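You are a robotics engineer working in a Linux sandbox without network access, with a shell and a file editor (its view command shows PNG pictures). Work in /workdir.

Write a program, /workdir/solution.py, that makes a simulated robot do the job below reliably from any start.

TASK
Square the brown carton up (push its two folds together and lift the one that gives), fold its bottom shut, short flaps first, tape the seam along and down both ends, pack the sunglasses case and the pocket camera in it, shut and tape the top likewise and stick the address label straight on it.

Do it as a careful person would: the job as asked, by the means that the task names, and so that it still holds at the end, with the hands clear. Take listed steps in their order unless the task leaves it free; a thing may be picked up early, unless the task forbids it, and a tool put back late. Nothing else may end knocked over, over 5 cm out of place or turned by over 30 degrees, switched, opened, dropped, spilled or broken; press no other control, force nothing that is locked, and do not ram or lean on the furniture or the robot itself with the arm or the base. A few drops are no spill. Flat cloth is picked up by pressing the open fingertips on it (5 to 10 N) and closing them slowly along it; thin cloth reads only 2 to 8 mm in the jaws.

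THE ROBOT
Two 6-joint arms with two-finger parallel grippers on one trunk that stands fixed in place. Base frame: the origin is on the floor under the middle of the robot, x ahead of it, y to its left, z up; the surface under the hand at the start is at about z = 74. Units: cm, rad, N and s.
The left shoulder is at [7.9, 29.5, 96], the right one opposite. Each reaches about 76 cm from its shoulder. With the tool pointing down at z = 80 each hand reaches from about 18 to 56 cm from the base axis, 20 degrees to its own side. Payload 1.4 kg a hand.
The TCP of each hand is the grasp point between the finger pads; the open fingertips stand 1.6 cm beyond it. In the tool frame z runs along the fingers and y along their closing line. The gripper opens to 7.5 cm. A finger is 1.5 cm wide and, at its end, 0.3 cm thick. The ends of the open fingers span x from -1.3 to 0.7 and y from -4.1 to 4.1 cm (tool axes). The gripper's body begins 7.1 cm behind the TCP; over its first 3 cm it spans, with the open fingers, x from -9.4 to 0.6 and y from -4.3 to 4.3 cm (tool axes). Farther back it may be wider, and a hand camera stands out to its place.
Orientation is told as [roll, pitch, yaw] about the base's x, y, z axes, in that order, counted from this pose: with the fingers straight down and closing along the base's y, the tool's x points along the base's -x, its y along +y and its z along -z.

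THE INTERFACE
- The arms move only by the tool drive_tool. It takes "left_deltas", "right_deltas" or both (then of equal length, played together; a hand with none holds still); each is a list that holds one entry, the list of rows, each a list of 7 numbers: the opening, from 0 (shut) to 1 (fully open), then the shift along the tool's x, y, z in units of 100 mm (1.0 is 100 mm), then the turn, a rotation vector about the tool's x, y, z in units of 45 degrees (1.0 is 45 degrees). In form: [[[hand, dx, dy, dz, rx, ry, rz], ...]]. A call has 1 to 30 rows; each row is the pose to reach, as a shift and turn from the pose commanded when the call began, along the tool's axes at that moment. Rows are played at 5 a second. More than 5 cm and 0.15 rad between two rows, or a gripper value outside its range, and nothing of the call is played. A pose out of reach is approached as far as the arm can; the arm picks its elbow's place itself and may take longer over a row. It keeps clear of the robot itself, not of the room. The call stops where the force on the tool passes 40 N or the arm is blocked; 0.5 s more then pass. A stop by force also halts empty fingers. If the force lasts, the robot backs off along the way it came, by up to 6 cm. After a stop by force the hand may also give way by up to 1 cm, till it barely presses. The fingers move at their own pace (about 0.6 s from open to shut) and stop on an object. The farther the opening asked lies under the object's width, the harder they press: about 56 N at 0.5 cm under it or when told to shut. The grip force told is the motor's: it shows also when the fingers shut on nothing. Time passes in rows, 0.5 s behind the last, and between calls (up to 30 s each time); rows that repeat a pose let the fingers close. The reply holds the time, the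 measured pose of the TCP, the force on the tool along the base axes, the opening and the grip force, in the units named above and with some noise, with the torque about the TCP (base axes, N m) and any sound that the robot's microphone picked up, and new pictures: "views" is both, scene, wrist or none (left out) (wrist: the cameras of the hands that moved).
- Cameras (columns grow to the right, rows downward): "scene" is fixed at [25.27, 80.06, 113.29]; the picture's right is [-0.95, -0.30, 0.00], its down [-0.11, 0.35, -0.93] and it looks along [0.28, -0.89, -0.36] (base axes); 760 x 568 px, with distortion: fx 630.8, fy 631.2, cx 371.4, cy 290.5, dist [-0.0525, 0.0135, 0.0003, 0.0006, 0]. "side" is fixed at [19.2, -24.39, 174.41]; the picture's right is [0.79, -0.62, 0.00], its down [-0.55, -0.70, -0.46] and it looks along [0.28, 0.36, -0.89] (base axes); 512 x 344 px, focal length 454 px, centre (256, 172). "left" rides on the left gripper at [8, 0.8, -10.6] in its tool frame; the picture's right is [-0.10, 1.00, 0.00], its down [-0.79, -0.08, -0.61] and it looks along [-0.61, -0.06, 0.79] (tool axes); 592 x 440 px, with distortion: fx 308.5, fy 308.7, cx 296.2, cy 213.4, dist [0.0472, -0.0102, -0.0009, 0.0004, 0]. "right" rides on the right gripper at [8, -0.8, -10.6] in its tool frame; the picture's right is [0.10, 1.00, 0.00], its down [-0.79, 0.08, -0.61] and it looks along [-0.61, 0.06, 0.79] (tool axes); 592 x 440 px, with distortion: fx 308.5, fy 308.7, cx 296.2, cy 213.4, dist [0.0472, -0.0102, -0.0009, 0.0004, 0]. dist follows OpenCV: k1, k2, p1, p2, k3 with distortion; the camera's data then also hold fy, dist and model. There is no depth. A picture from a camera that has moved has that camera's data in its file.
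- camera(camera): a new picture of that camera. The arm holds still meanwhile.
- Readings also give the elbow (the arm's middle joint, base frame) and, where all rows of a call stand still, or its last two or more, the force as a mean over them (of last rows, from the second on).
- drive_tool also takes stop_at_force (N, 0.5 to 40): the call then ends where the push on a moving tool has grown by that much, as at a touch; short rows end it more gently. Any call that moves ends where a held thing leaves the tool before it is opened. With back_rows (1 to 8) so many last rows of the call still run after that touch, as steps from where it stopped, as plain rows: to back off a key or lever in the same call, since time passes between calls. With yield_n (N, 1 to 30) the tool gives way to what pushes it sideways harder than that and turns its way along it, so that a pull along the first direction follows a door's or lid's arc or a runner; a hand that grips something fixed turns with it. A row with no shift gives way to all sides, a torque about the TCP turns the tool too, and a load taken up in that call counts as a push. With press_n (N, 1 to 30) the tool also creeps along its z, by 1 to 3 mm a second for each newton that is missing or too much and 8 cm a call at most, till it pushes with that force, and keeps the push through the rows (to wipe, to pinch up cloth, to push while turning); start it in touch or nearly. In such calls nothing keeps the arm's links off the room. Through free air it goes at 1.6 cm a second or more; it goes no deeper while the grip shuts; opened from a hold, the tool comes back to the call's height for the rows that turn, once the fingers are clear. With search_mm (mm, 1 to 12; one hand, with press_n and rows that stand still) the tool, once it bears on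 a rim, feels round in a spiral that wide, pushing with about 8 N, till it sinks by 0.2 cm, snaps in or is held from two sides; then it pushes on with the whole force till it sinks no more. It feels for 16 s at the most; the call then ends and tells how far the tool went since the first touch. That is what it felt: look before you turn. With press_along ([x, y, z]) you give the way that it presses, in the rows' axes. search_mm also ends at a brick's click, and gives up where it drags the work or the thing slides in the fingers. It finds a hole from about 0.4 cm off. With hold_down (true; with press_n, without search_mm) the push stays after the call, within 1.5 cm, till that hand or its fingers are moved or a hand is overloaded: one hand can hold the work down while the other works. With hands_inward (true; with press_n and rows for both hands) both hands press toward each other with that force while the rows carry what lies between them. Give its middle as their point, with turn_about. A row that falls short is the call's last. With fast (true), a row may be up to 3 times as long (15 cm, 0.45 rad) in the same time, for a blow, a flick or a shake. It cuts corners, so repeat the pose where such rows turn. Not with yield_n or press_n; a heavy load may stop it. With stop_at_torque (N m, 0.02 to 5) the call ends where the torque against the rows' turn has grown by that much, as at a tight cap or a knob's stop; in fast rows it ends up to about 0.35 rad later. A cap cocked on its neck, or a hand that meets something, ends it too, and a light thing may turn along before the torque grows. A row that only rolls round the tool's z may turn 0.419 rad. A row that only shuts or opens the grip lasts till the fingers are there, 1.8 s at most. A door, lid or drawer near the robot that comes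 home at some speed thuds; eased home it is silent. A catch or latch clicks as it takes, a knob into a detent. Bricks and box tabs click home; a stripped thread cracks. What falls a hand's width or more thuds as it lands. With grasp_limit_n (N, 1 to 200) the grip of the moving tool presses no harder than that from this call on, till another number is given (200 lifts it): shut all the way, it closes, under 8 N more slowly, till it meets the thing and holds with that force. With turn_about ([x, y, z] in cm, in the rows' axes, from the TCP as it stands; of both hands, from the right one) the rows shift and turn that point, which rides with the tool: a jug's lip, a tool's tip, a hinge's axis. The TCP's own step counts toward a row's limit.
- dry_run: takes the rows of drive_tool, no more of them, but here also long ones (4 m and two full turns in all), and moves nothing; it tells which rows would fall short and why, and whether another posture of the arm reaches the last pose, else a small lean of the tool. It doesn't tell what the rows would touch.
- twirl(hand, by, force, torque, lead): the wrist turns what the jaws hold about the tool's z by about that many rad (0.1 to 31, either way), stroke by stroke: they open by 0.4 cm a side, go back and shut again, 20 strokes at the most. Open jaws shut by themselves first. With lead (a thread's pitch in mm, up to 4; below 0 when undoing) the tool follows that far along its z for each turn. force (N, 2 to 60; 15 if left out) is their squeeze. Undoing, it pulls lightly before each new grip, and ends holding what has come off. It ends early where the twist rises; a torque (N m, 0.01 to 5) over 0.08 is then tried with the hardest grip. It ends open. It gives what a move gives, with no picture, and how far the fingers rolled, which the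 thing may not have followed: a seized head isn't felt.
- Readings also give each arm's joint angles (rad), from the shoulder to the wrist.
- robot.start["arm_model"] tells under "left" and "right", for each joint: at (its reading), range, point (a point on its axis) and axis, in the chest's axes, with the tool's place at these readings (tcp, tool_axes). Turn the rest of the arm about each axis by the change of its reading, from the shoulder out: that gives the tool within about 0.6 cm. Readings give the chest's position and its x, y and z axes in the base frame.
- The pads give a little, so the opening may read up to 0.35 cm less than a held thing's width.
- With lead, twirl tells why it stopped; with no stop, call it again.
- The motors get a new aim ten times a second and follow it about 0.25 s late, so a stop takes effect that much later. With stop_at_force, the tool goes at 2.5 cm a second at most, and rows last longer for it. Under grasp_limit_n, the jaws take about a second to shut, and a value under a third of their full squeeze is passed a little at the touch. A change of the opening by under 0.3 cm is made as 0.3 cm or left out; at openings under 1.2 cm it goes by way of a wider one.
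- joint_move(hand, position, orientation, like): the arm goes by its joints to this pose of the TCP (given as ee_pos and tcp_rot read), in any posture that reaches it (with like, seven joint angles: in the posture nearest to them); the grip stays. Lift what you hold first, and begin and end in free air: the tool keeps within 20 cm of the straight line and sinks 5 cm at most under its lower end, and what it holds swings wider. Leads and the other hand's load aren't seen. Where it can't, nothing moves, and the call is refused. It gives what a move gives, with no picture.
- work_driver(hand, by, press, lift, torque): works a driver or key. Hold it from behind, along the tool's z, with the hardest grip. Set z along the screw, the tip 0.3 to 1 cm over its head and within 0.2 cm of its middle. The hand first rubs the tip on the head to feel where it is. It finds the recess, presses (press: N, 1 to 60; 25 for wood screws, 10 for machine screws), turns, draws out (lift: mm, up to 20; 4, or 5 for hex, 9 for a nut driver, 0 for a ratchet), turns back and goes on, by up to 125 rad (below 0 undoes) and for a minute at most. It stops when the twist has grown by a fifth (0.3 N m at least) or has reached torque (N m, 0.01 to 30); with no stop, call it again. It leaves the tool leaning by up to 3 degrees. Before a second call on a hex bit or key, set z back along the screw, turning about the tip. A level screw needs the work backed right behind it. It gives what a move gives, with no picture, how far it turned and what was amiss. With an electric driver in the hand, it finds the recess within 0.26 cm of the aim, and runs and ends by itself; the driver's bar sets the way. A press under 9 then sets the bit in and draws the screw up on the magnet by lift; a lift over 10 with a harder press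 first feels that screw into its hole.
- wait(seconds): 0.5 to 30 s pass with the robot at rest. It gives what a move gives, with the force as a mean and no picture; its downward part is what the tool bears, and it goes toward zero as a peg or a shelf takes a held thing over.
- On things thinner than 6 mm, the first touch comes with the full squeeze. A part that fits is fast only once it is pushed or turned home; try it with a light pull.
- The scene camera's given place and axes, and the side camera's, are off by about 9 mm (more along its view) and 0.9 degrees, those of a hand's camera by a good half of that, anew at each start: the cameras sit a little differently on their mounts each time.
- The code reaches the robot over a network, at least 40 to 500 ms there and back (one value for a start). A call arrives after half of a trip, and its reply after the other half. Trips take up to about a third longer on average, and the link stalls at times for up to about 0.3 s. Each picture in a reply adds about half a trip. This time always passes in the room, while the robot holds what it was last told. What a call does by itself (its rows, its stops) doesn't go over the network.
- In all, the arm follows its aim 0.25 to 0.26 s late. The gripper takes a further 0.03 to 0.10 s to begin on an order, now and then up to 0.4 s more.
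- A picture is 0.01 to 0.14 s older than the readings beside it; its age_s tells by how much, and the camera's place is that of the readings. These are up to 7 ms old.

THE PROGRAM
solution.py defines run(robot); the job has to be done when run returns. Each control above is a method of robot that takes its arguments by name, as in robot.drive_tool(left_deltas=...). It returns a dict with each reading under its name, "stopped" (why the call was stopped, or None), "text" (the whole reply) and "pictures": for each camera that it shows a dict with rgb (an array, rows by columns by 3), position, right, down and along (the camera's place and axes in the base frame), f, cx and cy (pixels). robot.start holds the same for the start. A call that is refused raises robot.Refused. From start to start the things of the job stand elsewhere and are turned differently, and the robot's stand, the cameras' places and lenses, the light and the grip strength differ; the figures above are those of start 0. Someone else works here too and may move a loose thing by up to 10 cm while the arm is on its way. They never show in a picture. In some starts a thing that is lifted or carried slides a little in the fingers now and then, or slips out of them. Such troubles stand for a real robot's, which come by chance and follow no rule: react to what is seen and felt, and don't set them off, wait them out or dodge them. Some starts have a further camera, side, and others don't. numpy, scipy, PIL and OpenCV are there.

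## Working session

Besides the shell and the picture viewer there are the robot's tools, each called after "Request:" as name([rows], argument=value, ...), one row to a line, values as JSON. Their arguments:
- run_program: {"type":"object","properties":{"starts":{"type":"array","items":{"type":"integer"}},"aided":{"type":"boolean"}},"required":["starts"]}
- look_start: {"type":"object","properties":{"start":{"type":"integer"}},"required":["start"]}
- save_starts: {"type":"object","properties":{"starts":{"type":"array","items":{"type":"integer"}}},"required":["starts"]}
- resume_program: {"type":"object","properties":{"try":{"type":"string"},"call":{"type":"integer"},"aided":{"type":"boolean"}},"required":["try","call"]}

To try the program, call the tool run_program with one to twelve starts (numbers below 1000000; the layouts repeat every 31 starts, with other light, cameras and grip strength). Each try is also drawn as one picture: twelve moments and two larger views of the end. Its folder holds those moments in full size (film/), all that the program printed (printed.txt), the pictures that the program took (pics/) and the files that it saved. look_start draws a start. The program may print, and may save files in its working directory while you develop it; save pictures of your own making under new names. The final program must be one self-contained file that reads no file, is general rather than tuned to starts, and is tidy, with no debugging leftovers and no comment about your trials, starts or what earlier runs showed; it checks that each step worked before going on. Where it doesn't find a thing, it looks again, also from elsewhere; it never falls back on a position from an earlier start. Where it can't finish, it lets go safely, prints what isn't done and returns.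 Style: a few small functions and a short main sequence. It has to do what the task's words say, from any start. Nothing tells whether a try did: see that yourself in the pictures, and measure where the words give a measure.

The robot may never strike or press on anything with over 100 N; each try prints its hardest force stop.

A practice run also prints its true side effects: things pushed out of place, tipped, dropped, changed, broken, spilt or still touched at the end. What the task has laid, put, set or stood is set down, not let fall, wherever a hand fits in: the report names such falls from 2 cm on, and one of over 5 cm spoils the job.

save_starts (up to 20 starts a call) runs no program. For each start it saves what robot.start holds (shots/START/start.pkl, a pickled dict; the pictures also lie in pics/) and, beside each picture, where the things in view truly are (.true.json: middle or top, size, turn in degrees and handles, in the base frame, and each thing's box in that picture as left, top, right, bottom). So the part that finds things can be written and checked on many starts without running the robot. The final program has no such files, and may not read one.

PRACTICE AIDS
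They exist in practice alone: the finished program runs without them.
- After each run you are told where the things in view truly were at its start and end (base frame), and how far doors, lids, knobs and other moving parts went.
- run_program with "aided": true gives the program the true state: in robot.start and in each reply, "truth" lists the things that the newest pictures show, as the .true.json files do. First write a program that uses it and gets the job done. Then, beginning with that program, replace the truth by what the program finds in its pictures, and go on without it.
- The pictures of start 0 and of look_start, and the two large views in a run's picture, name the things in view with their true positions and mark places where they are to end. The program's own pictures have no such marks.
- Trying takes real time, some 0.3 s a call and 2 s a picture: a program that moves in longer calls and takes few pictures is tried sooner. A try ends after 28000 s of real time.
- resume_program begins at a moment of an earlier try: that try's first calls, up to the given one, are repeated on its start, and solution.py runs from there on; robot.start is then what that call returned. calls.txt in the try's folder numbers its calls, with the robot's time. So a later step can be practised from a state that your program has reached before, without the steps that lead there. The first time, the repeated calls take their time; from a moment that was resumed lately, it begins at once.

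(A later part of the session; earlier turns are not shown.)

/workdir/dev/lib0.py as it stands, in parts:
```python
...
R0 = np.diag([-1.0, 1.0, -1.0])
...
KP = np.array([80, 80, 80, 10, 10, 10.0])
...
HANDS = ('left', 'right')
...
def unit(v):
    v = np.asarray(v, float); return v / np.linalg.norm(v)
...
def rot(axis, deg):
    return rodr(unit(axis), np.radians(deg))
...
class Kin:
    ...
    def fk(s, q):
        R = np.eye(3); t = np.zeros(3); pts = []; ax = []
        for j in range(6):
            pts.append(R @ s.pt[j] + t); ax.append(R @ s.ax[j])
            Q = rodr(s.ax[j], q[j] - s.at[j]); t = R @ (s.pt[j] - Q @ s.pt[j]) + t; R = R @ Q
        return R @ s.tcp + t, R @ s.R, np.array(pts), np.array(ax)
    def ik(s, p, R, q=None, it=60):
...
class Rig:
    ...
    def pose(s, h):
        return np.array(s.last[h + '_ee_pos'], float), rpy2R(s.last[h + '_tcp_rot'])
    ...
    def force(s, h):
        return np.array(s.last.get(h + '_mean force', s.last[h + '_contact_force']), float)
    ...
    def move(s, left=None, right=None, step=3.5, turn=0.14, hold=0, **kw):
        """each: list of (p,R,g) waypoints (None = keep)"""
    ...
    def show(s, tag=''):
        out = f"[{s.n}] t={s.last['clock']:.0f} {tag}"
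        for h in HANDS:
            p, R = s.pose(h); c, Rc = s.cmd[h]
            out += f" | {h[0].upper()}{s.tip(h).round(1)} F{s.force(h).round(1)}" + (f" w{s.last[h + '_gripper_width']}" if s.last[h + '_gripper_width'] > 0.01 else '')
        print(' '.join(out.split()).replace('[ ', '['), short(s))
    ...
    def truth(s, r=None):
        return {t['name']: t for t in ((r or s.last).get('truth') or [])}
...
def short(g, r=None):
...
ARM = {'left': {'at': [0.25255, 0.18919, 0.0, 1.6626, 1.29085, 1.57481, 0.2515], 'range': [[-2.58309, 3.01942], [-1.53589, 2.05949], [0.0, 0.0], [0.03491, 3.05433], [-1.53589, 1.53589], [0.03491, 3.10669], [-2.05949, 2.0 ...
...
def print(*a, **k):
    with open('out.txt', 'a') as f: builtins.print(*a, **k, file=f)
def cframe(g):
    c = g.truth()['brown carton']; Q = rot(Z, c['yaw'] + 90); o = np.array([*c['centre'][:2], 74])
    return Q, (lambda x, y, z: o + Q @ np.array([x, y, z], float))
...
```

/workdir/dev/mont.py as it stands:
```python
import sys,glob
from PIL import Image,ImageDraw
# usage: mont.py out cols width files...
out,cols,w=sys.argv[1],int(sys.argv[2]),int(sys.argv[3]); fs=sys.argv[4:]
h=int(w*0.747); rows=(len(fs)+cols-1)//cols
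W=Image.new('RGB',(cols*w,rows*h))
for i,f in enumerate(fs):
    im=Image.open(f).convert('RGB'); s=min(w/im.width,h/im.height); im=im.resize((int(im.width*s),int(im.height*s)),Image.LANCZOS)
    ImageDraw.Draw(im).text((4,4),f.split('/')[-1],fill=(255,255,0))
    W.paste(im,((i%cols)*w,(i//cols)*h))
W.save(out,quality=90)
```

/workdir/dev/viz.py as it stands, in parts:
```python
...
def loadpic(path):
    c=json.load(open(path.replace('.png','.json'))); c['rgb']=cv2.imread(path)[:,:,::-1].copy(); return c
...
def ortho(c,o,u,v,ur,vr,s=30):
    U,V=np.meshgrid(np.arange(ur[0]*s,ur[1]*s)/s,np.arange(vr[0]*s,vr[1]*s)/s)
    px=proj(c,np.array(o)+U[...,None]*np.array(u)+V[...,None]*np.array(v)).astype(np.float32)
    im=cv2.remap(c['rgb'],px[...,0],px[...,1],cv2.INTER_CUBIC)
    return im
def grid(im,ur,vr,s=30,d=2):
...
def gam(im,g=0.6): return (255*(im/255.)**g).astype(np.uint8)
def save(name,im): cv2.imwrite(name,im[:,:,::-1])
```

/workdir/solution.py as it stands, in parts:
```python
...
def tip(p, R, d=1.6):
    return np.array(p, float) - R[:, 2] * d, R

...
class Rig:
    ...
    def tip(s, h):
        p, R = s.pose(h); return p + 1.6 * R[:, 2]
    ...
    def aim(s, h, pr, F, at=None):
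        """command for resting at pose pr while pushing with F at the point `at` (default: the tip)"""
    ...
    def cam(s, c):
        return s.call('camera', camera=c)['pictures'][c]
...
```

```bash
cd /workdir; dev/o
```

```text
/workdir/runs/017_start15
STOPPED None ["right hand out of reach, approached as far as the arm can: row 7 (row 7: the arm can't take that pose from this posture; short by 1.0 cm and 0.0 rad)"]
[40] t=100 | L[43.9 23.9 96.1] F[-0.7 0.5 -1.1] | R[46.7 6.2 87.5] F[-1.3 -2.2 0.8] C[46.8, 15.3, 74.2] yaw-91.0 tilt0 bbf=-1 lbf=1 ltf=1 lw=93
AIM unreachable right [48.42 10.28 90.01] 1.0368183897374357
[41] t=102 | L[43.9 23.9 96.1] F[-0.7 0.1 -0.4] | R[47.4 8.6 85.8] F[-0.2 -0.8 0.3] C[47.3, 15.9, 74.2] yaw-87.0 tilt0 bbf=-1 lbf=2 ltf=1 lw=102
[43] t=108 a0 | L[36.3 18.1 89.1] F[-0.2 -0.2 0.4] | R[47.2 8.4 84.4] F[1.1 0.4 0.2] C[47.3, 16.0, 74.2] yaw-87.0 tilt0 bbf=-1 lbf=1 ltf=1 lw=103
[46] t=112 a45 | L[38.5 18.5 85.9] F[-0.1 0.5 4. ] | R[47.2 8.4 84.4] F[1.2 1.1 -0. ] C[50.4, 14.4, 74.5] yaw-85.0 tilt3 bbf=12 fbf=4 lbf=-2 lw=113
[47] t=114 top | L[38.6 18.5 86. ] F[-1.2 1.2 3. ] | R[47.2 8.4 84.4] F[1.7 0.6 0.1] C[50.4, 14.4, 74.5] yaw-85.0 tilt3 bbf=12 fbf=3 lbf=-2 lw=113
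[48] t=117 back | L[36.2 18.3 89.6] F[-1.5 0.5 -0.3] | R[47.1 8.5 84.4] F[0.7 0.1 0. ] C[49.4, 14.9, 74.2] yaw-81.0 tilt0 bbf=2 fbf=1 ltf=1 lw=110
[49] t=118 a0 | L[36.4 18.2 89.1] F[0.6 -0.4 0.5] | R[47.1 8.4 84.4] F[-0.6 -0.8 -0.1] C[49.4, 14.9, 74.2] yaw-81.0 tilt0 bbf=2 fbf=1 ltf=1 lw=110
[52] t=123 a45 | L[37.8 18.2 84.8] F[1.2 -0.9 -0.5] | R[47.1 8.4 84.4] F[0.2 -0.8 -0.2] C[49.5, 15.0, 74.2] yaw-82.0 tilt0 bbf=2 fbf=1 lw=110
[55] t=127 a90 | L[41.2 18.2 83. ] F[-1.1 0.2 0.1] | R[47.1 8.4 84.4] F[-0.2 -0.6 -0. ] C[49.7, 15.4, 74.2] yaw-83.0 tilt0 bbf=1 fbf=1 lw=108
[56] t=129 top | L[41.5 18. 83.2] F[-0.6 -0. 0.8] | R[47.1 8.5 84.4] F[-0.1 -0.7 -0.3] C[49.7, 15.6, 74.2] yaw-84.0 tilt0 bbf=1 fbf=1 lw=106
[57] t=133 back | L[36.3 18.2 89.7] F[-2.5 0.2 -0.7] | R[47.1 8.5 84.4] F[0.1 -0.4 -0. ] C[49.7, 15.6, 74.2] yaw-84.0 tilt0 bbf=1 fbf=1 ltf=1 lw=106
[58] t=134 a0 | L[36.5 18.1 89.2] F[-0.2 0.1 0.9] | R[47.1 8.5 84.4] F[0.2 -0.6 -0.4] C[49.7, 15.7, 74.2] yaw-84.0 tilt0 bbf=1 fbf=1 ltf=1 lw=106
[61] t=139 a45 | L[37.7 18.2 84.9] F[1.3 -0.9 -0.5] | R[47.1 8.5 84.4] F[-0.2 -0.5 -0.2] C[49.7, 15.7, 74.2] yaw-84.0 tilt0 bbf=1 fbf=1 lw=106
[64] t=143 a90 | L[41.3 18.1 83. ] F[-0.8 0. 1.1] | R[47.1 8.5 84.4] F[-0.4 -0.8 -0.2] C[49.7, 15.7, 74.2] yaw-84.0 tilt0 bbf=1 fbf=1 lw=106
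[67] t=148 a135 | L[44.9 18.3 83.8] F[-0.9 -0.2 -1.3] | R[47.3 8.4 84.4] F[-0.1 -0.9 0. ] C[51.7, 16.2, 74.5] yaw-89.0 tilt3 bbf=-1 fbf=1 lbf=1 ltf=1 lw=103
[68] t=150 top | L[45.2 18.3 84. ] F[-0.9 0.5 -0.6] | R[47.3 8.4 84.4] F[0.2 -0.8 0.1] C[51.8, 16.2, 74.6] yaw-89.0 tilt3 bbf=-1 fbf=1 lbf=1 ltf=1 lw=102
[69] t=154 back | L[36.5 18.2 86.7] F[-1.2 0.6 -0.1] | R[47.3 8.4 84.4] F[0. -1. -0.5] C[51.8, 16.2, 74.5] yaw-89.0 tilt3 bbf=-1 fbf=1 ftf=2 lbf=1 lw=102
[70] t=165 | L[36.5 18.2 86.7] F[-1.1 0.5 -0.2] | R[47.3 8.4 84.4] F[-0.1 -0.8 -0.3] C[51.8, 16.2, 74.5] yaw-89.0 tilt3 bbf=-1 fbf=1 ftf=2 lbf=1 lw=102
```

```bash
cd /workdir; for r in runs/00[3-7]*; do echo $r $(ls $r/pics/*.png | xargs -n1 basename | tr '\n' ' '); done; ls -t tmp | head -50 | tr '\n' ' '; cat shots/3/pics/000_scene.true.json | python3 -c "
import json,sys
d=json.load(sys.stdin)
for t in (d if isinstance(d,list) else d.get('things',d)):
    if 'gun' in t['name']: print(t)
"
```

```text
runs/003_start3 000_left.png 000_right.png 000_scene.png 000_side.png 001_left.png 002_left.png 003_left.png 005_left.png 006_right.png 007_right.png
runs/004_start3 000_left.png 000_right.png 000_scene.png 000_side.png 001_left.png 002_left.png 003_left.png 005_left.png 006_left.png 007_right.png 009_right.png
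runs/005_start28 000_left.png 000_right.png 000_scene.png 000_side.png 011_scene.png 012_scene.png 013_scene.png 014_scene.png 015_scene.png 016_scene.png 017_scene.png 018_scene.png 019_scene.png 020_scene.png
runs/006_start18 000_left.png 000_right.png 000_scene.png 000_side.png 001_scene.png 002_scene.png 003_scene.png 004_scene.png
runs/007_start15 000_left.png 000_right.png 000_scene.png 000_side.png 004_scene.png 005_scene.png 006_scene.png 007_scene.png 008_scene.png 009_scene.png 010_scene.png 011_scene.png 012_scene.png 013_scene.png
a.png b.jpg a.jpg b.png sheet2.jpg sheet1.jpg sheet0.jpg {'name': 'blue tape gun', 'centre': [45.5, 41.0, 78.1], 'size': [30.7, 12.5, 5.8], 'yaw': 0.0, 'tilt': 0, 'foot_top_z': [75.2, 81.0], 'handles': [[36.2, 39.3, 78.1]], 'box': [93, 389, 322, 557]}
{'name': 'tape gun board', 'centre': [46.2, 41.0, 74.6], 'size': [15.0, 33.0, 1.2], 'yaw': -90.0, 'tilt': 0, 'foot_top_z': [74.0, 75.2], 'box': [30, 413, 354, 589]}
```

```bash
cd /workdir; python3 dev/mont.py tmp/a.jpg 3 592 runs/004_start3/pics/00[1-6]_left.png runs/003_start3/pics/001_left.png
```

```text
(no output)
```

View /workdir/tmp/a.jpg

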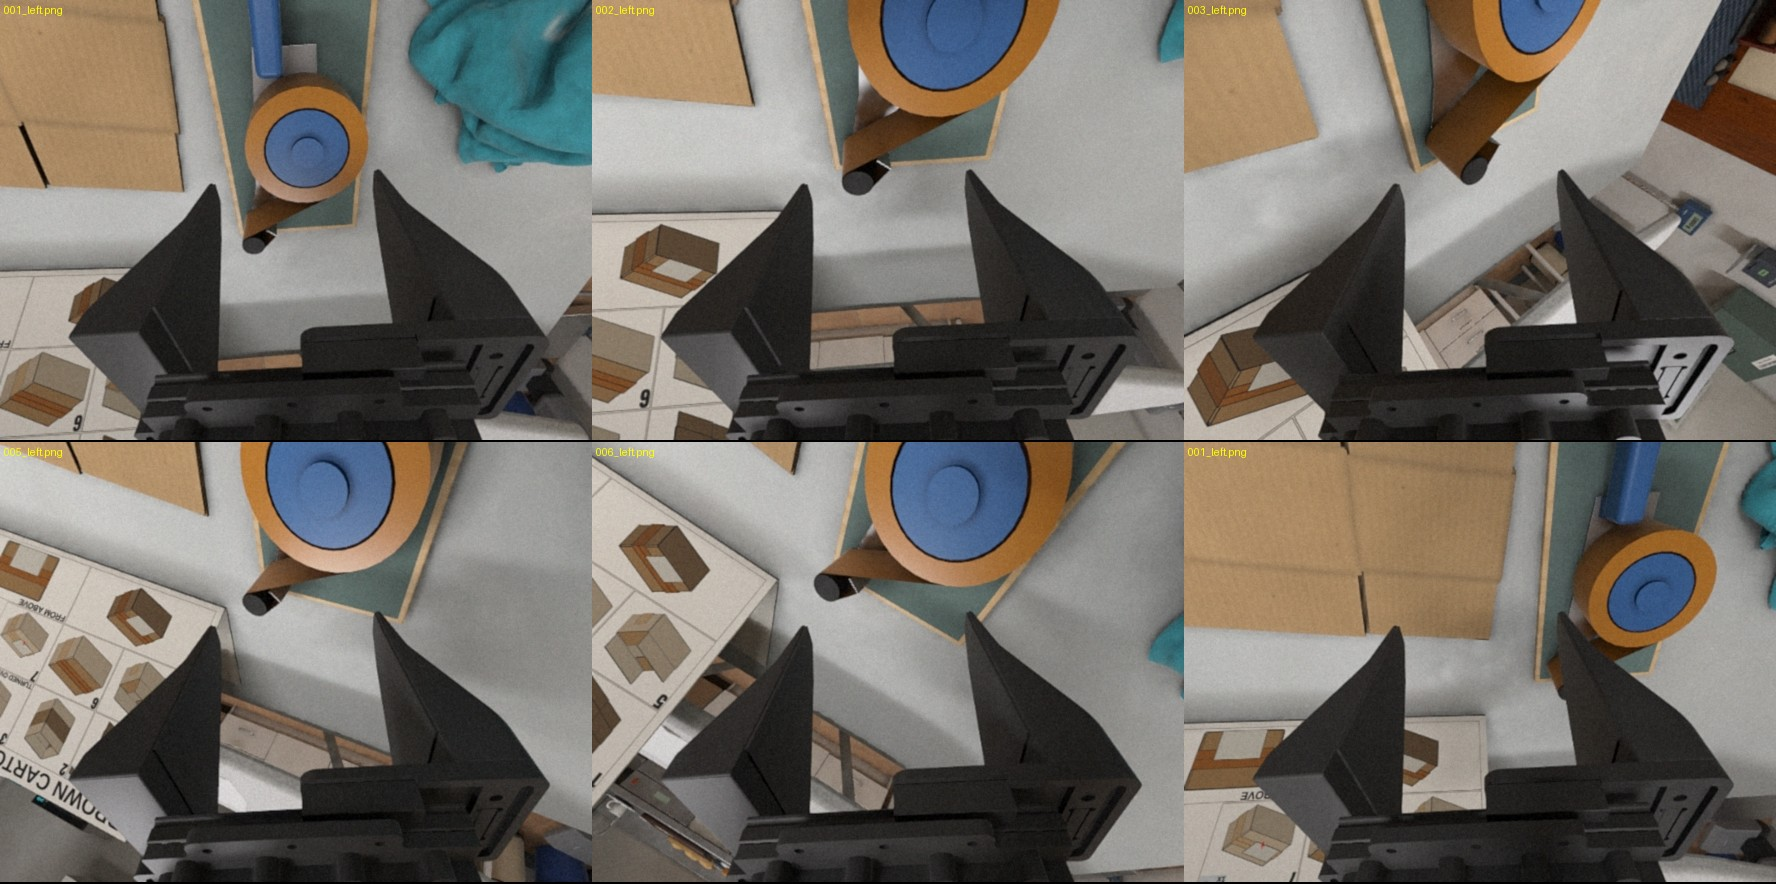

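```bash
cd /workdir; cat > dev/t4.py <<'EOF'
import sys; sys.path.insert(0,'/workdir/dev')
from viz import *
ims=[]
for f,z in (('runs/004_start3/pics/001_left.png',80.6),('runs/004_start3/pics/002_left.png',80.6),('runs/004_start3/pics/001_left.png',75.4)):
    c=loadpic(f)
    ims.append(grid(gam(ortho(c,[45.5,41,z],X,-Y,(-16,18),(-8,8),28),0.7),(-16,18),(-8,8),28))
save('tmp/a.jpg',np.vstack(ims))
EOF
python3 dev/t4.py
```

```text
(no output)
```

View /workdir/tmp/a.jpg

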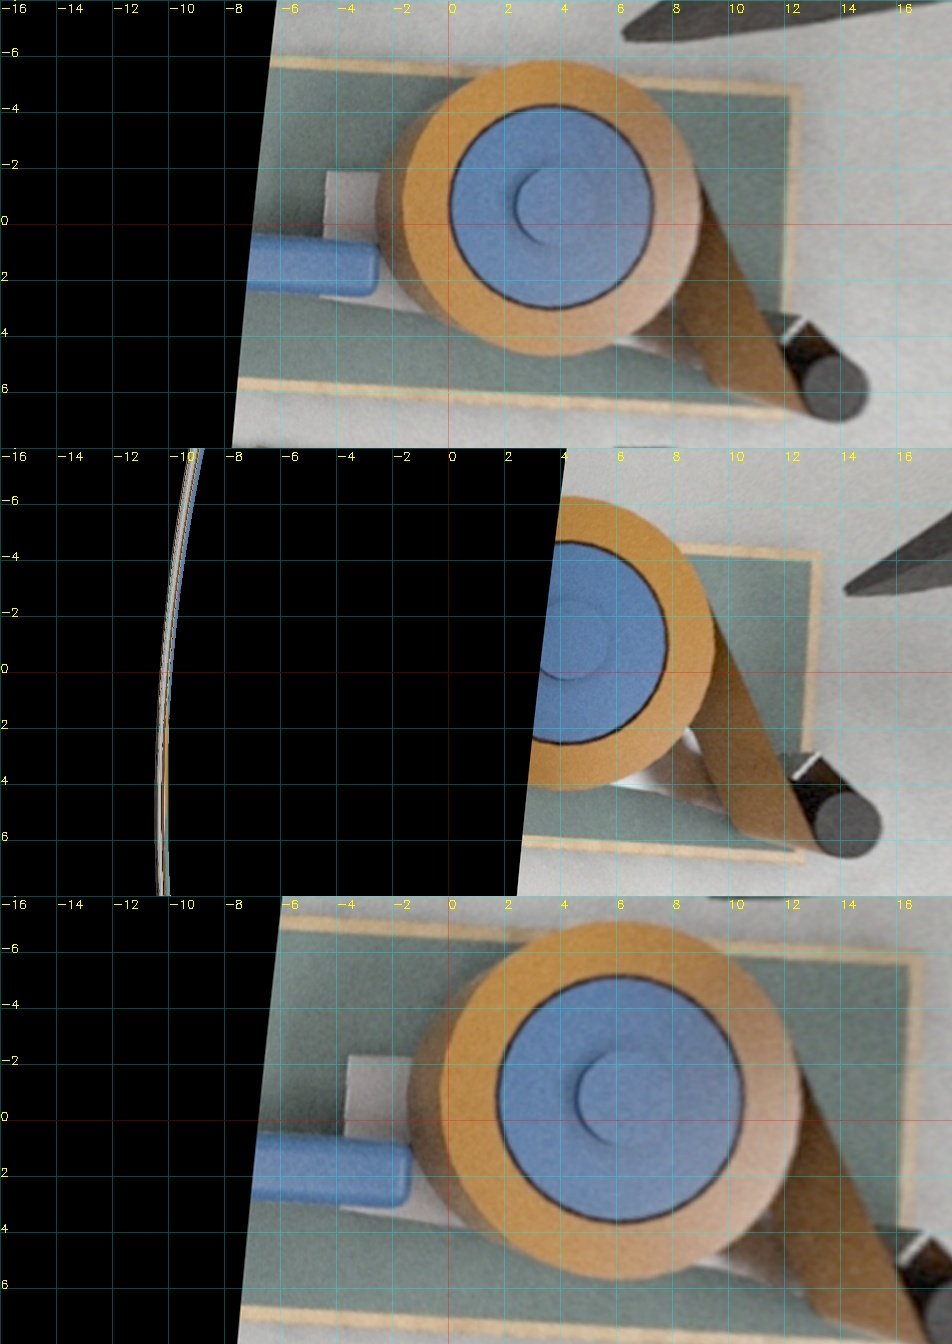

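```bash
cd /workdir
cat >> dev/lib0.py <<'EOF'
def gun_tool(alpha, ug=-7.0, deep=0.8):
    """tool pose in the gun frame (origin: roller centre)"""
    R = rot(Y, -alpha) @ R0
    return np.array([ug - 14.2, 3.4, 0.0]) + deep * R[:, 2], R
def gun_frame(t, beta):
    t = unit(t); b = np.radians(beta)
    u = -np.cos(b) * t - np.sin(b) * Z; v = -np.sin(b) * t + np.cos(b) * Z
    return np.column_stack([u, v, np.cross(u, v)])
def gun_pose(grip, roller, G):
    return np.array(roller, float) + G @ grip[0], G @ grip[1]
def reach(g, h, pr, tag=''):
    q, e, m = g.kin[h].ik(pr[0], pr[1], g.q(h), it=100)
    if e > 0.05: print('UNREACHABLE', tag, h, pr[0], round(e, 2), q)
    return e <= 0.05
EOF
cat > dev/t3.py <<'EOF'
import sys; sys.path.insert(0,'/workdir/dev')
from lib0 import *
from builtins import print
K={h:Kin(ARM[h],np.array([0,0,96.])) for h in HANDS}
for alpha in (30,45):
  grip=gun_tool(alpha)
  for t in ([-1,0,0],[-0.8,0.6,0]):
    for p in ([52,0,76.4],[50,10,76.4],[36,10,76.4]):
      print(alpha,t,p,end=': ')
      for b in (20,30,45,60,75,90,110,130):
        q,e,m=K['left'].ik(*gun_pose(grip,p,gun_frame(t,b)),it=150,q=[0.5,0.3,1.8,1.0,1.5,-1]); 
        print(f"{b}:{'%.2f'%m if e<0.05 else '--'}",end=' ')
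      print(q)
EOF
python3 dev/t3.py
```

```text
30 [-1, 0, 0] [52, 0, 76.4]: 20:-- 30:-- 45:-- 60:-- 75:-- 90:-- 110:-- 130:-- [ 0.64  1.53  0.03  1.54  2.31 -1.42]
30 [-1, 0, 0] [50, 10, 76.4]: 20:-- 30:-- 45:-- 60:-- 75:-- 90:-- 110:-- 130:-- [ 0.54  1.53  0.03  1.54  2.37 -1.43]
30 [-1, 0, 0] [36, 10, 76.4]: 20:-- 30:-- 45:-- 60:-- 75:-- 90:-- 110:-- 130:-- [ 0.65  1.48  0.03  1.54  2.19 -1.18]
30 [-0.8, 0.6, 0] [52, 0, 76.4]: 20:0.18 30:0.24 45:0.34 60:0.41 75:-- 90:-- 110:-- 130:-- [ 0.8   1.59  0.03  1.54  2.68 -2.05]
30 [-0.8, 0.6, 0] [50, 10, 76.4]: 20:0.29 30:0.33 45:0.38 60:0.43 75:0.47 90:-- 110:-- 130:-- [ 0.72  1.58  0.03  1.54  2.67 -1.95]
30 [-0.8, 0.6, 0] [36, 10, 76.4]: 20:0.32 30:0.32 45:0.38 60:0.38 75:0.19 90:-- 110:-- 130:-- [ 0.89  1.54  0.03  1.54  2.5  -1.48]
45 [-1, 0, 0] [52, 0, 76.4]: 20:-- 30:-- 45:-- 60:-- 75:-- 90:-- 110:-- 130:-- [ 0.6   1.48  0.03  1.54  2.05 -1.37]
45 [-1, 0, 0] [50, 10, 76.4]: 20:-- 30:0.03 45:0.00 60:-- 75:-- 90:-- 110:-- 130:-- [ 0.5   1.48  0.03  1.54  2.12 -1.41]
45 [-1, 0, 0] [36, 10, 76.4]: 20:-- 30:-- 45:-- 60:-- 75:-- 90:-- 110:-- 130:-- [ 0.6   1.42  0.03  1.54  1.98 -1.22]
45 [-0.8, 0.6, 0] [52, 0, 76.4]: 20:0.43 30:0.48 45:0.58 60:0.65 75:-- 90:-- 110:-- 130:-- [ 0.79  1.53  0.03  1.54  2.4  -1.87]
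45 [-0.8, 0.6, 0] [50, 10, 76.4]: 20:0.07 30:0.30 45:0.64 60:0.63 75:0.57 90:-- 110:-- 130:-- [ 0.7   1.52  0.03  1.54  2.42 -1.85]
45 [-0.8, 0.6, 0] [36, 10, 76.4]: 20:0.25 30:0.33 45:0.49 60:0.62 75:0.40 90:0.07 110:-- 130:-- [ 0.86  1.47  0.03  1.54  2.27 -1.52]
```

```bash
cd /workdir; cat > dev/e5.py <<'EOF'
def gunshow(g, grip, tag):
    p, R = g.pose('left'); G = R @ grip[1].T; T = g.truth().get('blue tape gun')
    print(f"[{g.n}] {tag} roller{(p - G @ grip[0]).round(1)} beta{np.degrees(np.arctan2(-G[2,0], G[2,1])):.0f} F{g.force('left').round(1)} w{g.last['left_gripper_width']}", 'pred c', (p + G @ ([-14.2, 5.1, 0] - grip[0])).round(1), T and {k: T[k] for k in ('centre', 'yaw', 'tilt')}, short(g), [l for l in g.last['text'].split('\n') if 'sound' in l.lower() or 'hear' in l.lower()])
def run(robot):
    g = Rig(robot)
    T = g.truth()['blue tape gun']; G = rot(Z, T['yaw']); r0 = np.array(T['centre']) + G @ [14.2, -5.1, 0]
    grip = gun_tool(45)
    p, R = gun_pose(grip, r0, G)
    Q, W = cframe(g); RR = rot(Z, 30) @ rot(Y, -20) @ R0
    g.move(left=[(p + [-3, 0, 10], R, 0.8), (p + [-2, 0, 4], R), (p, R)], right=[(*tip(W(0, -21, 6), RR), 0)], hold=2); g.show()
    g.move(left=(p, R, 0), right=g.aim('right', tip(W(0, -21, 1.2), RR), -8 * Z), hold=5, views='both'); gunshow(g, grip, 'grip')
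    g.move(left=(p + 12 * Z, R), hold=4, step=2, views='scene'); gunshow(g, grip, 'lift')
    t = unit([-0.8, 0.6, 0]); a = np.array([50, 2, 76.4])
    g.move(left=[gun_pose(grip, a + [5, 10, 14], gun_frame(t, 45)), gun_pose(grip, a + 6 * Z, gun_frame(t, 45))], hold=4, views='both'); gunshow(g, grip, 'upright')
    g.cam('side')
EOF
dev/mk e5.py
```

```text
(no output)
```

Request:
run_program(starts=[15], aided=true)

```text
start 15: the program ran to its end; ended at 16 s after 5 calls; force stops 1, the hardest at 40 N; side effects: parcel gun is still touched; parcel back is still touched; picture: runs/018_start15/film.png
truly, at the start (base frame, cm): brown carton middle [42.8, 9.9, 74.2], turned -93.0 degrees; sunglasses case middle [49.8, -32.9, 77.1], turned -105.0 degrees; brown carton inside top [38.3, 10.2, 81.3], turned -93.0 degrees; pocket camera middle [41.8, -30.8, 76.9], turned -105.0 degrees; address label middle [61.2, -35.8, 82.7], turned -105.0 degrees; brown carton left bottom flap middle [34.7, 13.3, 74.8], turned to 0.0 degrees (shut 90.0, open 0.0); brown carton front bottom flap middle [34.1, 10.4, 74.2], turned to 0.0 degrees (shut 90.0, open 0.0); brown carton left wall middle [42.9, 12.9, 74.8], turned to 2.0 degrees (shut 90.0, open 0.0); brown carton back bottom flap middle [33.5, -3.6, 75.1], turned to 0.0 degrees (shut 90.0, open 0.0); brown carton back wall middle [42.1, -4.0, 75.1], turned to 178.0 degrees (shut 90.0, open 0.0); brown carton right bottom flap middle [33.7, -6.6, 74.4], turned to -0.0 degrees (shut 90.0, open 0.0); brown carton left top flap middle [51.2, 12.5, 74.8], turned to 0.0 degrees (shut 90.0, open 0.0); brown carton right wall middle [41.9, -7.1, 74.4], turned to 2.0 degrees (shut 90.0, open 0.0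); brown carton front top flap middle [51.4, 9.5, 74.2], turned to 0.0 degrees (shut 90.0, open 0.0); brown carton back top flap middle [50.7, -4.5, 75.1], turned to 0.0 degrees (shut 90.0, open 0.0); blue tape gun middle [45.5, 31.2, 78.1], turned 4.0 degrees
truly, at the end (base frame, cm): brown carton middle [42.8, 9.9, 74.4], turned -93.0 degrees; sunglasses case middle [49.8, -32.9, 77.1], turned -105.0 degrees; brown carton inside top [38.3, 9.9, 81.6], turned -93.0 degrees; pocket camera middle [41.8, -30.8, 76.9], turned -105.0 degrees; address label middle [61.2, -35.8, 82.7], turned -105.0 degrees; brown carton right wall middle [41.9, -7.1, 74.2], turned to 2.0 degrees (shut 90.0, open 0.0); brown carton right bottom flap middle [33.7, -6.7, 74.2], turned to 0.0 degrees (shut 90.0, open 0.0); brown carton back wall middle [42.1, -4.1, 74.9], turned to 178.0 degrees (shut 90.0, open 0.0); blue tape gun middle [43.5, 6.1, 92.8], turned -41.0 degrees; brown carton back bottom flap middle [33.5, -3.7, 74.9], turned to 0.0 degrees (shut 90.0, open 0.0); brown carton right top flap middle [50.2, -7.5, 74.2], turned to -0.0 degrees (shut 90.0, open 0.0); brown carton back top flap middle [50.7, -4.5, 74.9], turned to 0.0 degrees (shut 90.0, open 0.0); brown carton left wall middle [42.9, 12.9, 75.1], turned to 2.0 degrees (shut 90.0, open 0.0); brown carton left bottom flap middle [34.7, 13.3, 75.1], turned to 0.0 degrees (shut 90.0, open 0.0); brown carton front bottom flap middle [34.1, 10.3, 74.4], turned to 0.0 degrees (shut 90.0, open 0.0); brown carton left top flap middle [51.2, 12.5, 75.1], turned to 0.0 degrees (shut 90.0, open 0.0)
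truly, parts that move: brown carton left bottom flap turns from 90 (shut) to 0 (open) degrees: 0 at the start, 0 to 0 on the way, 0 at the end; brown carton front bottom flap turns from 90 (shut) to 0 (open) degrees: 0 at the start, 0 to 0 on the way, 0 at the end; brown carton left wall turns from 90 (shut) to 0 (open) degrees: 2 at the start, 2 to 2 on the way, 2 at the end; brown carton back bottom flap turns from 90 (shut) to 0 (open) degrees: 0 at the start, 0 to 0 on the way, 0 at the end; brown carton back wall turns from 90 (shut) to 0 (open) degrees: 178 at the start, 178 to 178 on the way, 178 at the end; brown carton right bottom flap turns from 90 (shut) to 0 (open) degrees: -0 at the start, -0 to -0 on the way, 0 at the end; brown carton left top flap turns from 90 (shut) to 0 (open) degrees: 0 at the start, 0 to 0 on the way, 0 at the end; brown carton right wall turns from 90 (shut) to 0 (open) degrees: 2 at the start, 2 to 2 on the way, 2 at the end
```

```bash
cd /workdir; dev/o; d=$(ls -d runs/* | tail -1); python3 dev/mont.py tmp/a.jpg 3 600 $(ls $d/pics/*.png | grep -v '/000_' | grep -v right)
```

```text
/workdir/runs/018_start15
[1] t=5 | L[40. 29.2 76.4] F[-1. -0.1 1.2] w5.99 | R[41.6 -11.2 80.1] F[-1. -0.6 0.4] C[42.8, 9.9, 74.2] yaw-93.0 tilt0 lw=2
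STOPPED stopped in row 5 (right hand): the force on the tool passed its limit at 40 N (the readings are from after the stop); the commanded pose is now the measured one []
[2] grip roller[59.9 27.2 78.2] beta6 F[ 1.3  0.1 -0.9] w2.19 pred c [45.4 31.3 78.2] {'centre': [45.5, 31.3, 78.1], 'yaw': 4.0, 'tilt': 1} C[42.8, 9.9, 74.4] yaw-93.0 tilt1 lw=2 []
[3] lift roller[57.3 27.1 84.9] beta86 F[ 0.2  0.1 -4.9] w2.19 pred c [42.9 31.2 86.7] {'centre': [42.8, 31.3, 86.4], 'yaw': 4.0, 'tilt': 7} C[42.8, 9.9, 74.4] yaw-93.0 tilt1 lw=2 []
[4] upright roller[47.   2.5 78.9] beta51 F[-0.8  1.6 -4.9] w2.19 pred c [43.5  6.  93.1] {'centre': [43.5, 6.1, 92.8], 'yaw': -41.0, 'tilt': 88} C[42.8, 9.9, 74.4] yaw-93.0 tilt2 lw=2 []
```

View /workdir/tmp/a.jpg

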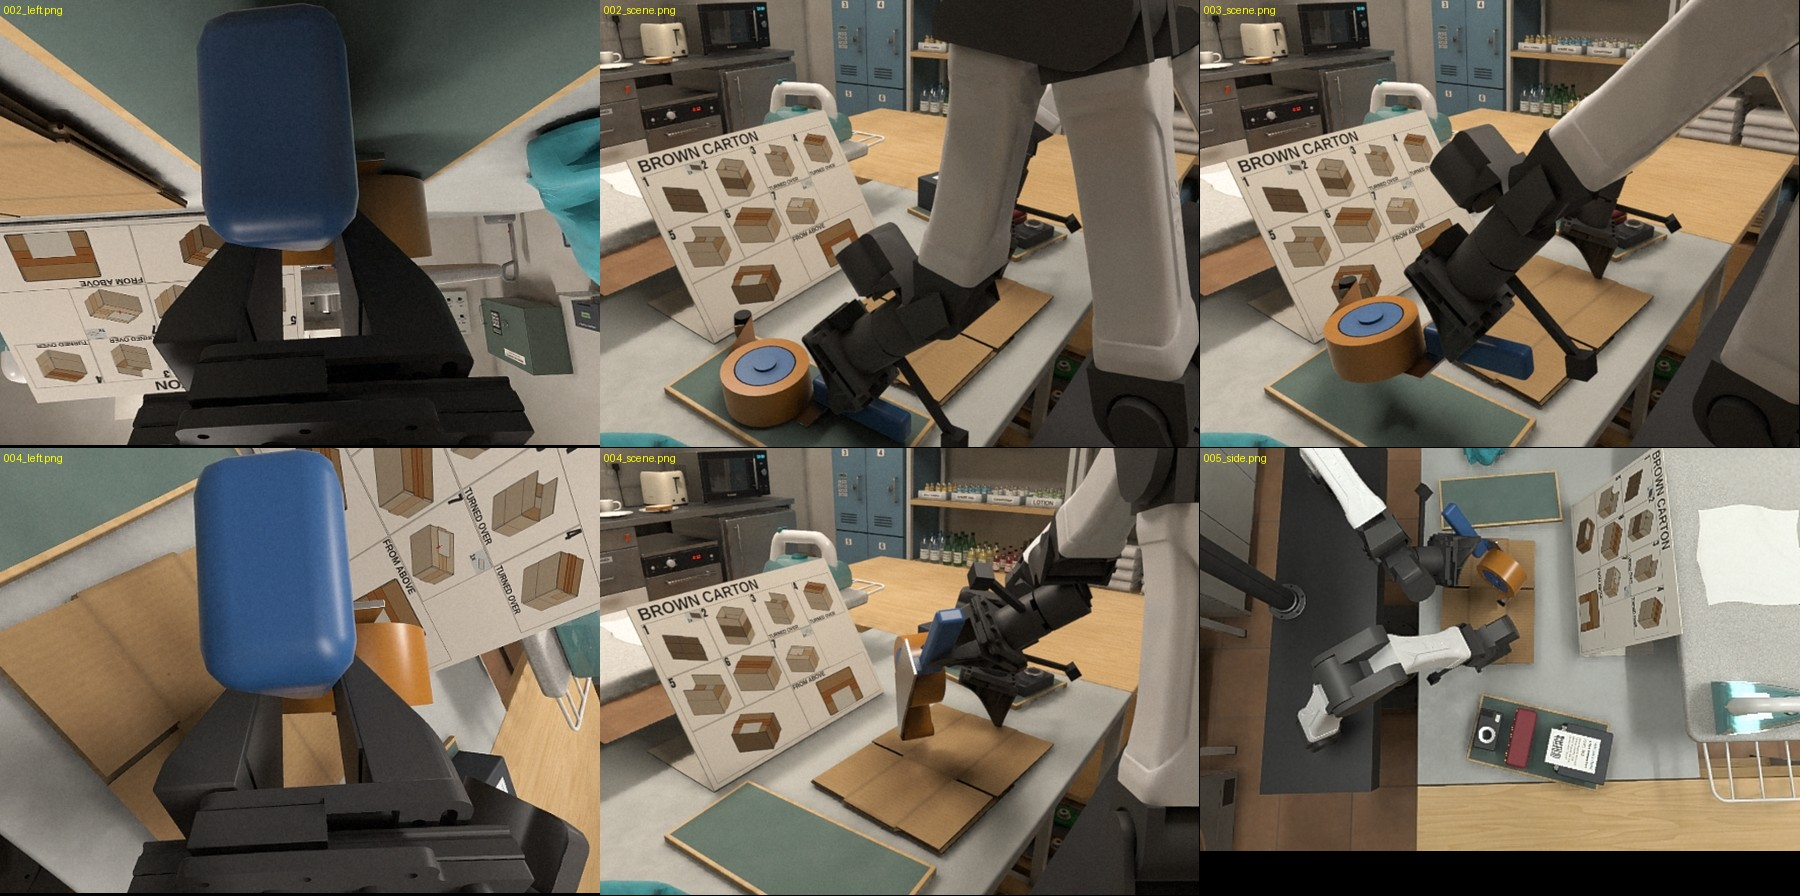

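```bash
cd /workdir; cat >> dev/lib0.py <<'EOF'
def gun_aim(g, grip, roller, G, F=(0, 0, 0)):
    k = g.kin['left']; p, R = gun_pose(grip, roller, G)
    q, e, m = k.ik(p, R, g.q('left'))
    if e > 0.1: print('gun unreachable', np.array(roller), e)
    P, RR, pts, ax = k.fk(q)
    tau = np.cross(ax, np.array(roller) - pts) @ np.array(F, float) + np.cross(ax, np.array(roller) + G @ [-13, 5, 0] - pts) @ [0, 0, 4.9]
    return k.fk(q + tau / 100 / KP)[:2]
def gunshow(g, grip, tag):
    p, R = g.pose('left'); G = R @ grip[1].T; T = g.truth().get('blue tape gun')
    e = T and (np.array(T['centre']) - (p + G @ ([-14.2, 5.1, 0] - grip[0]))).round(1)
    print(f"[{g.n}] {tag} roller{(p - G @ grip[0]).round(1)} beta{np.degrees(np.arctan2(-G[2,0], G[2,1])):.0f} F{g.force('left').round(1)} err{e}", short(g), [l for l in g.last['text'].split('\n') if 'sound' in l.lower() or 'hear' in l.lower()] or '')
EOF
cat > dev/e5.py <<'EOF'
def run(robot):
    g = Rig(robot)
    grip = gun_tool(45)
    Q, W = rot(Z, -3), None
    RR = rot(Z, 30) @ rot(Y, -20) @ R0
    p = g.tip('right'); p[2] = 75
    g.move(right=g.aim('right', tip(p, RR), -10 * Z), hold=2, step=0.7); g.show()
    t = unit([-0.8, 0.6, 0]); a = np.array([50, 2, 76.4]); G = gun_frame(t, 45)
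    g.move(left=gun_aim(g, grip, a + 2 * Z, G), hold=2, step=1); gunshow(g, grip, 'above')
    for F in (0, 3, 6):
        g.move(left=gun_aim(g, grip, a, G, -F * Z), hold=2, step=0.7); gunshow(g, grip, f'F{F}')
    for s in (2, 4, 6, 8, 10, 12):
        g.move(left=gun_aim(g, grip, a + s * t, G, -6 * Z), hold=2, step=0.7, views='scene' if s in (6, 12) else None); gunshow(g, grip, f's{s}')
    g.cam('side')
    print(g.last['text']); print(g.truth().keys())
    g.move(left=gun_aim(g, grip, a + 14 * t + 4 * Z, G), hold=2, step=0.7, views='scene'); gunshow(g, grip, f'up')
    g.move(left=gun_aim(g, grip, a + 14 * t + 8 * Z, G), hold=2, step=0.7, views='scene'); gunshow(g, grip, f'up')
EOF
dev/mk e5.py 018 5
```

```text
(no output)
```

Request:
resume_program(try="018_start15", call=5, aided=true)

```text
start 15: the program ran to its end; ended at 42 s after 14 calls; force stops 1, the hardest at 40 N; side effects: parcel gun is still touched; parcel back is still touched; picture: runs/019_start15/film.png
truly, at the start (base frame, cm): brown carton middle [42.8, 9.9, 74.2], turned -93.0 degrees; sunglasses case middle [49.8, -32.9, 77.1], turned -105.0 degrees; brown carton inside top [38.3, 10.2, 81.3], turned -93.0 degrees; pocket camera middle [41.8, -30.8, 76.9], turned -105.0 degrees; address label middle [61.2, -35.8, 82.7], turned -105.0 degrees; brown carton left bottom flap middle [34.7, 13.3, 74.8], turned to 0.0 degrees (shut 90.0, open 0.0); brown carton front bottom flap middle [34.1, 10.4, 74.2], turned to 0.0 degrees (shut 90.0, open 0.0); brown carton left wall middle [42.9, 12.9, 74.8], turned to 2.0 degrees (shut 90.0, open 0.0); brown carton back bottom flap middle [33.5, -3.6, 75.1], turned to 0.0 degrees (shut 90.0, open 0.0); brown carton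 back wall middle [42.1, -4.0, 75.1], turned to 178.0 degrees (shut 90.0, open 0.0); brown carton right bottom flap middle [33.7, -6.6, 74.4], turned to -0.0 degrees (shut 90.0, open 0.0); brown carton left top flap middle [51.2, 12.5, 74.8], turned to 0.0 degrees (shut 90.0, open 0.0); brown carton right wall middle [41.9, -7.1, 74.4], turned to 2.0 degrees (shut 90.0, open 0.0); brown carton front top flap middle [51.4, 9.5, 74.2], turned to 0.0 degrees (shut 90.0, open 0.0); brown carton back top flap middle [50.7, -4.5, 75.1], turned to 0.0 degrees (shut 90.0, open 0.0); blue tape gun middle [45.5, 31.2, 78.1], turned 4.0 degrees
truly, at the end (base frame, cm): brown carton middle [42.8, 9.9, 74.5], turned -93.0 degrees; sunglasses case middle [49.8, -32.9, 77.1], turned -105.0 degrees; brown carton inside top [38.3, 9.8, 81.7], turned -93.0 degrees; pocket camera middle [41.8, -30.8, 76.9], turned -105.0 degrees; address label middle [61.2, -35.8, 82.7], turned -105.0 degrees; brown carton right wall middle [41.9, -7.1, 74.2], turned to 2.0 degrees (shut 90.0, open 0.0); brown carton right bottom flap middle [33.7, -6.7, 74.2], turned to 0.0 degrees (shut 90.0, open 0.0); brown carton back wall middle [42.1, -4.1, 74.9], turned to 178.0 degrees (shut 90.0, open 0.0); blue tape gun middle [33.7, 14.5, 97.7], turned -36.0 degrees; brown carton back bottom flap middle [33.4, -3.7, 74.9], turned to 0.0 degrees (shut 90.0, open 0.0); brown carton right top flap middle [50.2, -7.5, 74.2], turned to 0.0 degrees (shut 90.0, open 0.0); brown carton back top flap middle [50.7, -4.6, 74.9], turned to 0.4 degrees (shut 90.0, open 0.0); brown carton front bottom flap middle [34.2, 10.3, 74.5], turned to -0.0 degrees (shut 90.0, open 0.0); brown carton front top flap middle [51.4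, 9.4, 74.5], turned to -0.0 degrees (shut 90.0, open 0.0); lost property board middle [54.2, -34.0, 74.6], turned -105.0 degrees; brown carton left wall middle [42.9, 12.9, 75.3], turned to 2.0 degrees (shut 90.0, open 0.0)
truly, parts that move: brown carton left bottom flap turns from 90 (shut) to 0 (open) degrees: 0 at the start, 0 to 0 on the way, 0 at the end; brown carton front bottom flap turns from 90 (shut) to 0 (open) degrees: 0 at the start, 0 to 0 on the way, -0 at the end; brown carton left wall turns from 90 (shut) to 0 (open) degrees: 2 at the start, 2 to 2 on the way, 2 at the end; brown carton back bottom flap turns from 90 (shut) to 0 (open) degrees: 0 at the start, 0 to 0 on the way, 0 at the end; brown carton back wall turns from 90 (shut) to 0 (open) degrees: 178 at the start, 178 to 178 on the way, 178 at the end; brown carton right bottom flap turns from 90 (shut) to 0 (open) degrees: -0 at the start, -0 to -0 on the way, 0 at the end; brown carton left top flap turns from 90 (shut) to 0 (open) degrees: 0 at the start, 0 to 0.1 on the way, 0.1 at the end; brown carton right wall turns from 90 (shut) to 0 (open) degrees: 2 at the start, 2 to 2 on the way, 2 at the end
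```

```bash
cd /workdir; dev/o | cut -c1-400; d=$(ls -d runs/* | tail -1); python3 dev/mont.py tmp/a.jpg 2 760 $(ls $d/pics/*scene.png | tail -4)
```

```text
/workdir/runs/019_start15
[6] t=18 | L[41. 10.3 96.1] F[-0.4 0.7 -4.2] w2.19 | R[39.9 -11.9 75. ] F[0.5 -0.4 13. ] C[42.8, 9.9, 74.5] yaw-93.0 tilt2 lw=2
[7] above roller[50.   1.6 79. ] beta45 F[-0.2  0.6 -3. ] err[ 0.1  0.2 -0.3] C[42.8, 9.9, 74.5] yaw-93.0 tilt2 lw=2 
[8] F0 roller[50.1  1.6 77.1] beta44 F[-0.3  0.2 -3.1] err[ 0.   0.2 -0.3] C[42.8, 9.9, 74.5] yaw-93.0 tilt2 lw=2 
[9] F3 roller[49.9  1.8 76.5] beta45 F[-1.2  0.7 -1. ] err[ 0.   0.2 -0.2] C[42.8, 9.9, 74.5] yaw-93.0 tilt2 lw=2 
[10] F6 roller[49.8  1.8 76.4] beta45 F[ 0.  -0.6  1.6] err[ 0.2  0.2 -0.1] C[42.8, 9.9, 74.5] yaw-93.0 tilt2 lw=2 
[11] s2 roller[48.6  2.7 76.4] beta45 F[ 0.8 -1.4  0.9] err[ 0.2  0.3 -0.1] C[42.8, 9.9, 74.5] yaw-93.0 tilt2 lw=2 
[12] s4 roller[47.1  3.9 76.5] beta44 F[ 1.5 -1.5  0.8] err[ 0.2  0.3 -0. ] C[42.8, 9.9, 74.5] yaw-93.0 tilt2 lw=2 
[13] s6 roller[45.4  5.4 76.5] beta45 F[ 1.  -1.6  0.5] err[ 0.2  0.3 -0.1] C[42.8, 9.9, 74.5] yaw-93.0 tilt2 lw=2 
[14] s8 roller[43.9  6.5 76.5] beta45 F[ 1.  -1.1  0.9] err[ 0.2  0.3 -0.1] C[42.8, 9.9, 74.5] yaw-93.0 tilt2 lw=2 
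[15] s10 roller[42.3  7.8 76.5] beta45 F[ 1.2 -1.4  1. ] err[ 0.2  0.3 -0.1] C[42.8, 9.9, 74.5] yaw-93.0 tilt2 lw=2 
[16] s12 roller[40.6  9.  76.4] beta45 F[ 0.7 -1.1  1.1] err[ 0.2  0.3 -0.1] C[42.8, 9.9, 74.5] yaw-93.0 tilt2 lw=2 
clock: 35.9
left_ee_pos: [31.15, 16.8, 93.42]
left_tcp_rot: [0.958, 0.524, -1.599]
left_contact_force: [0.6, 0.1, 1.3]
left_mean force: [0.72, -1.14, 1.1]
left_torque: [-0.23, -0.31, -0.02]
left_gripper_width: 2.19
left_grip_force: 55.8
left_joint angles: [1.086, 0.016, 0.0, 2.473, 0.356, 2.595, -0.956]
left_elbow: [7.11, 27.93, 122.4]
right_ee_pos: [39.48, -12.22, 76.47]
right_tcp_rot: [0.004, -0.337, 0.524]
right_contact_force: [0.6, -0.7, 11.3]
right_mean force: [0.8, 0.26, 11.52]
right_torque: [-0.03, 0.08, 0.03]
right_gripper_width: 0.0
right_grip_force: 0.0
right_joint angles: [0.485, 0.564, 0.0, 2.025, 0.215, 1.553, -0.037]
right_elbow: [20.28, -22.5, 118.29]
left joints allow a turn about the tool's z of: [1.047, -3.316]
chest position: [-0.02, 0.01, 96.0]
chest axes: [[1.0, 0.0, 0.0002], [0.0, 1.0, 0.0], [-0.0002, 0.0, 1.0]]
stops so far: 1, the hardest at 40 N
dict_keys(['brown carton', 'sunglasses case', 'brown carton inside', 'pocket camera', 'address label', 'brown carton right wall', 'brown carton right bottom flap', 'brown carton back wall', 'blue tape gun', 'brown carton back bottom flap', 'brown carton right top flap', 'brown carton back top flap', 'brown carton left bottom flap', 'brown carton front bottom flap', 'brown carton left wall', 'brown
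[18] up roller[38.7 10.5 80.1] beta45 F[ 0.4  0.3 -5.2] err[ 0.1  0.3 -0.2] C[42.8, 9.9, 74.5] yaw-93.0 tilt2 
[19] up roller[38.9 10.4 84.2] beta45 F[ 0.8  0.2 -5.3] err[-0.   0.3 -0.2] C[42.8, 9.9, 74.5] yaw-93.0 tilt2 lw=2 
```

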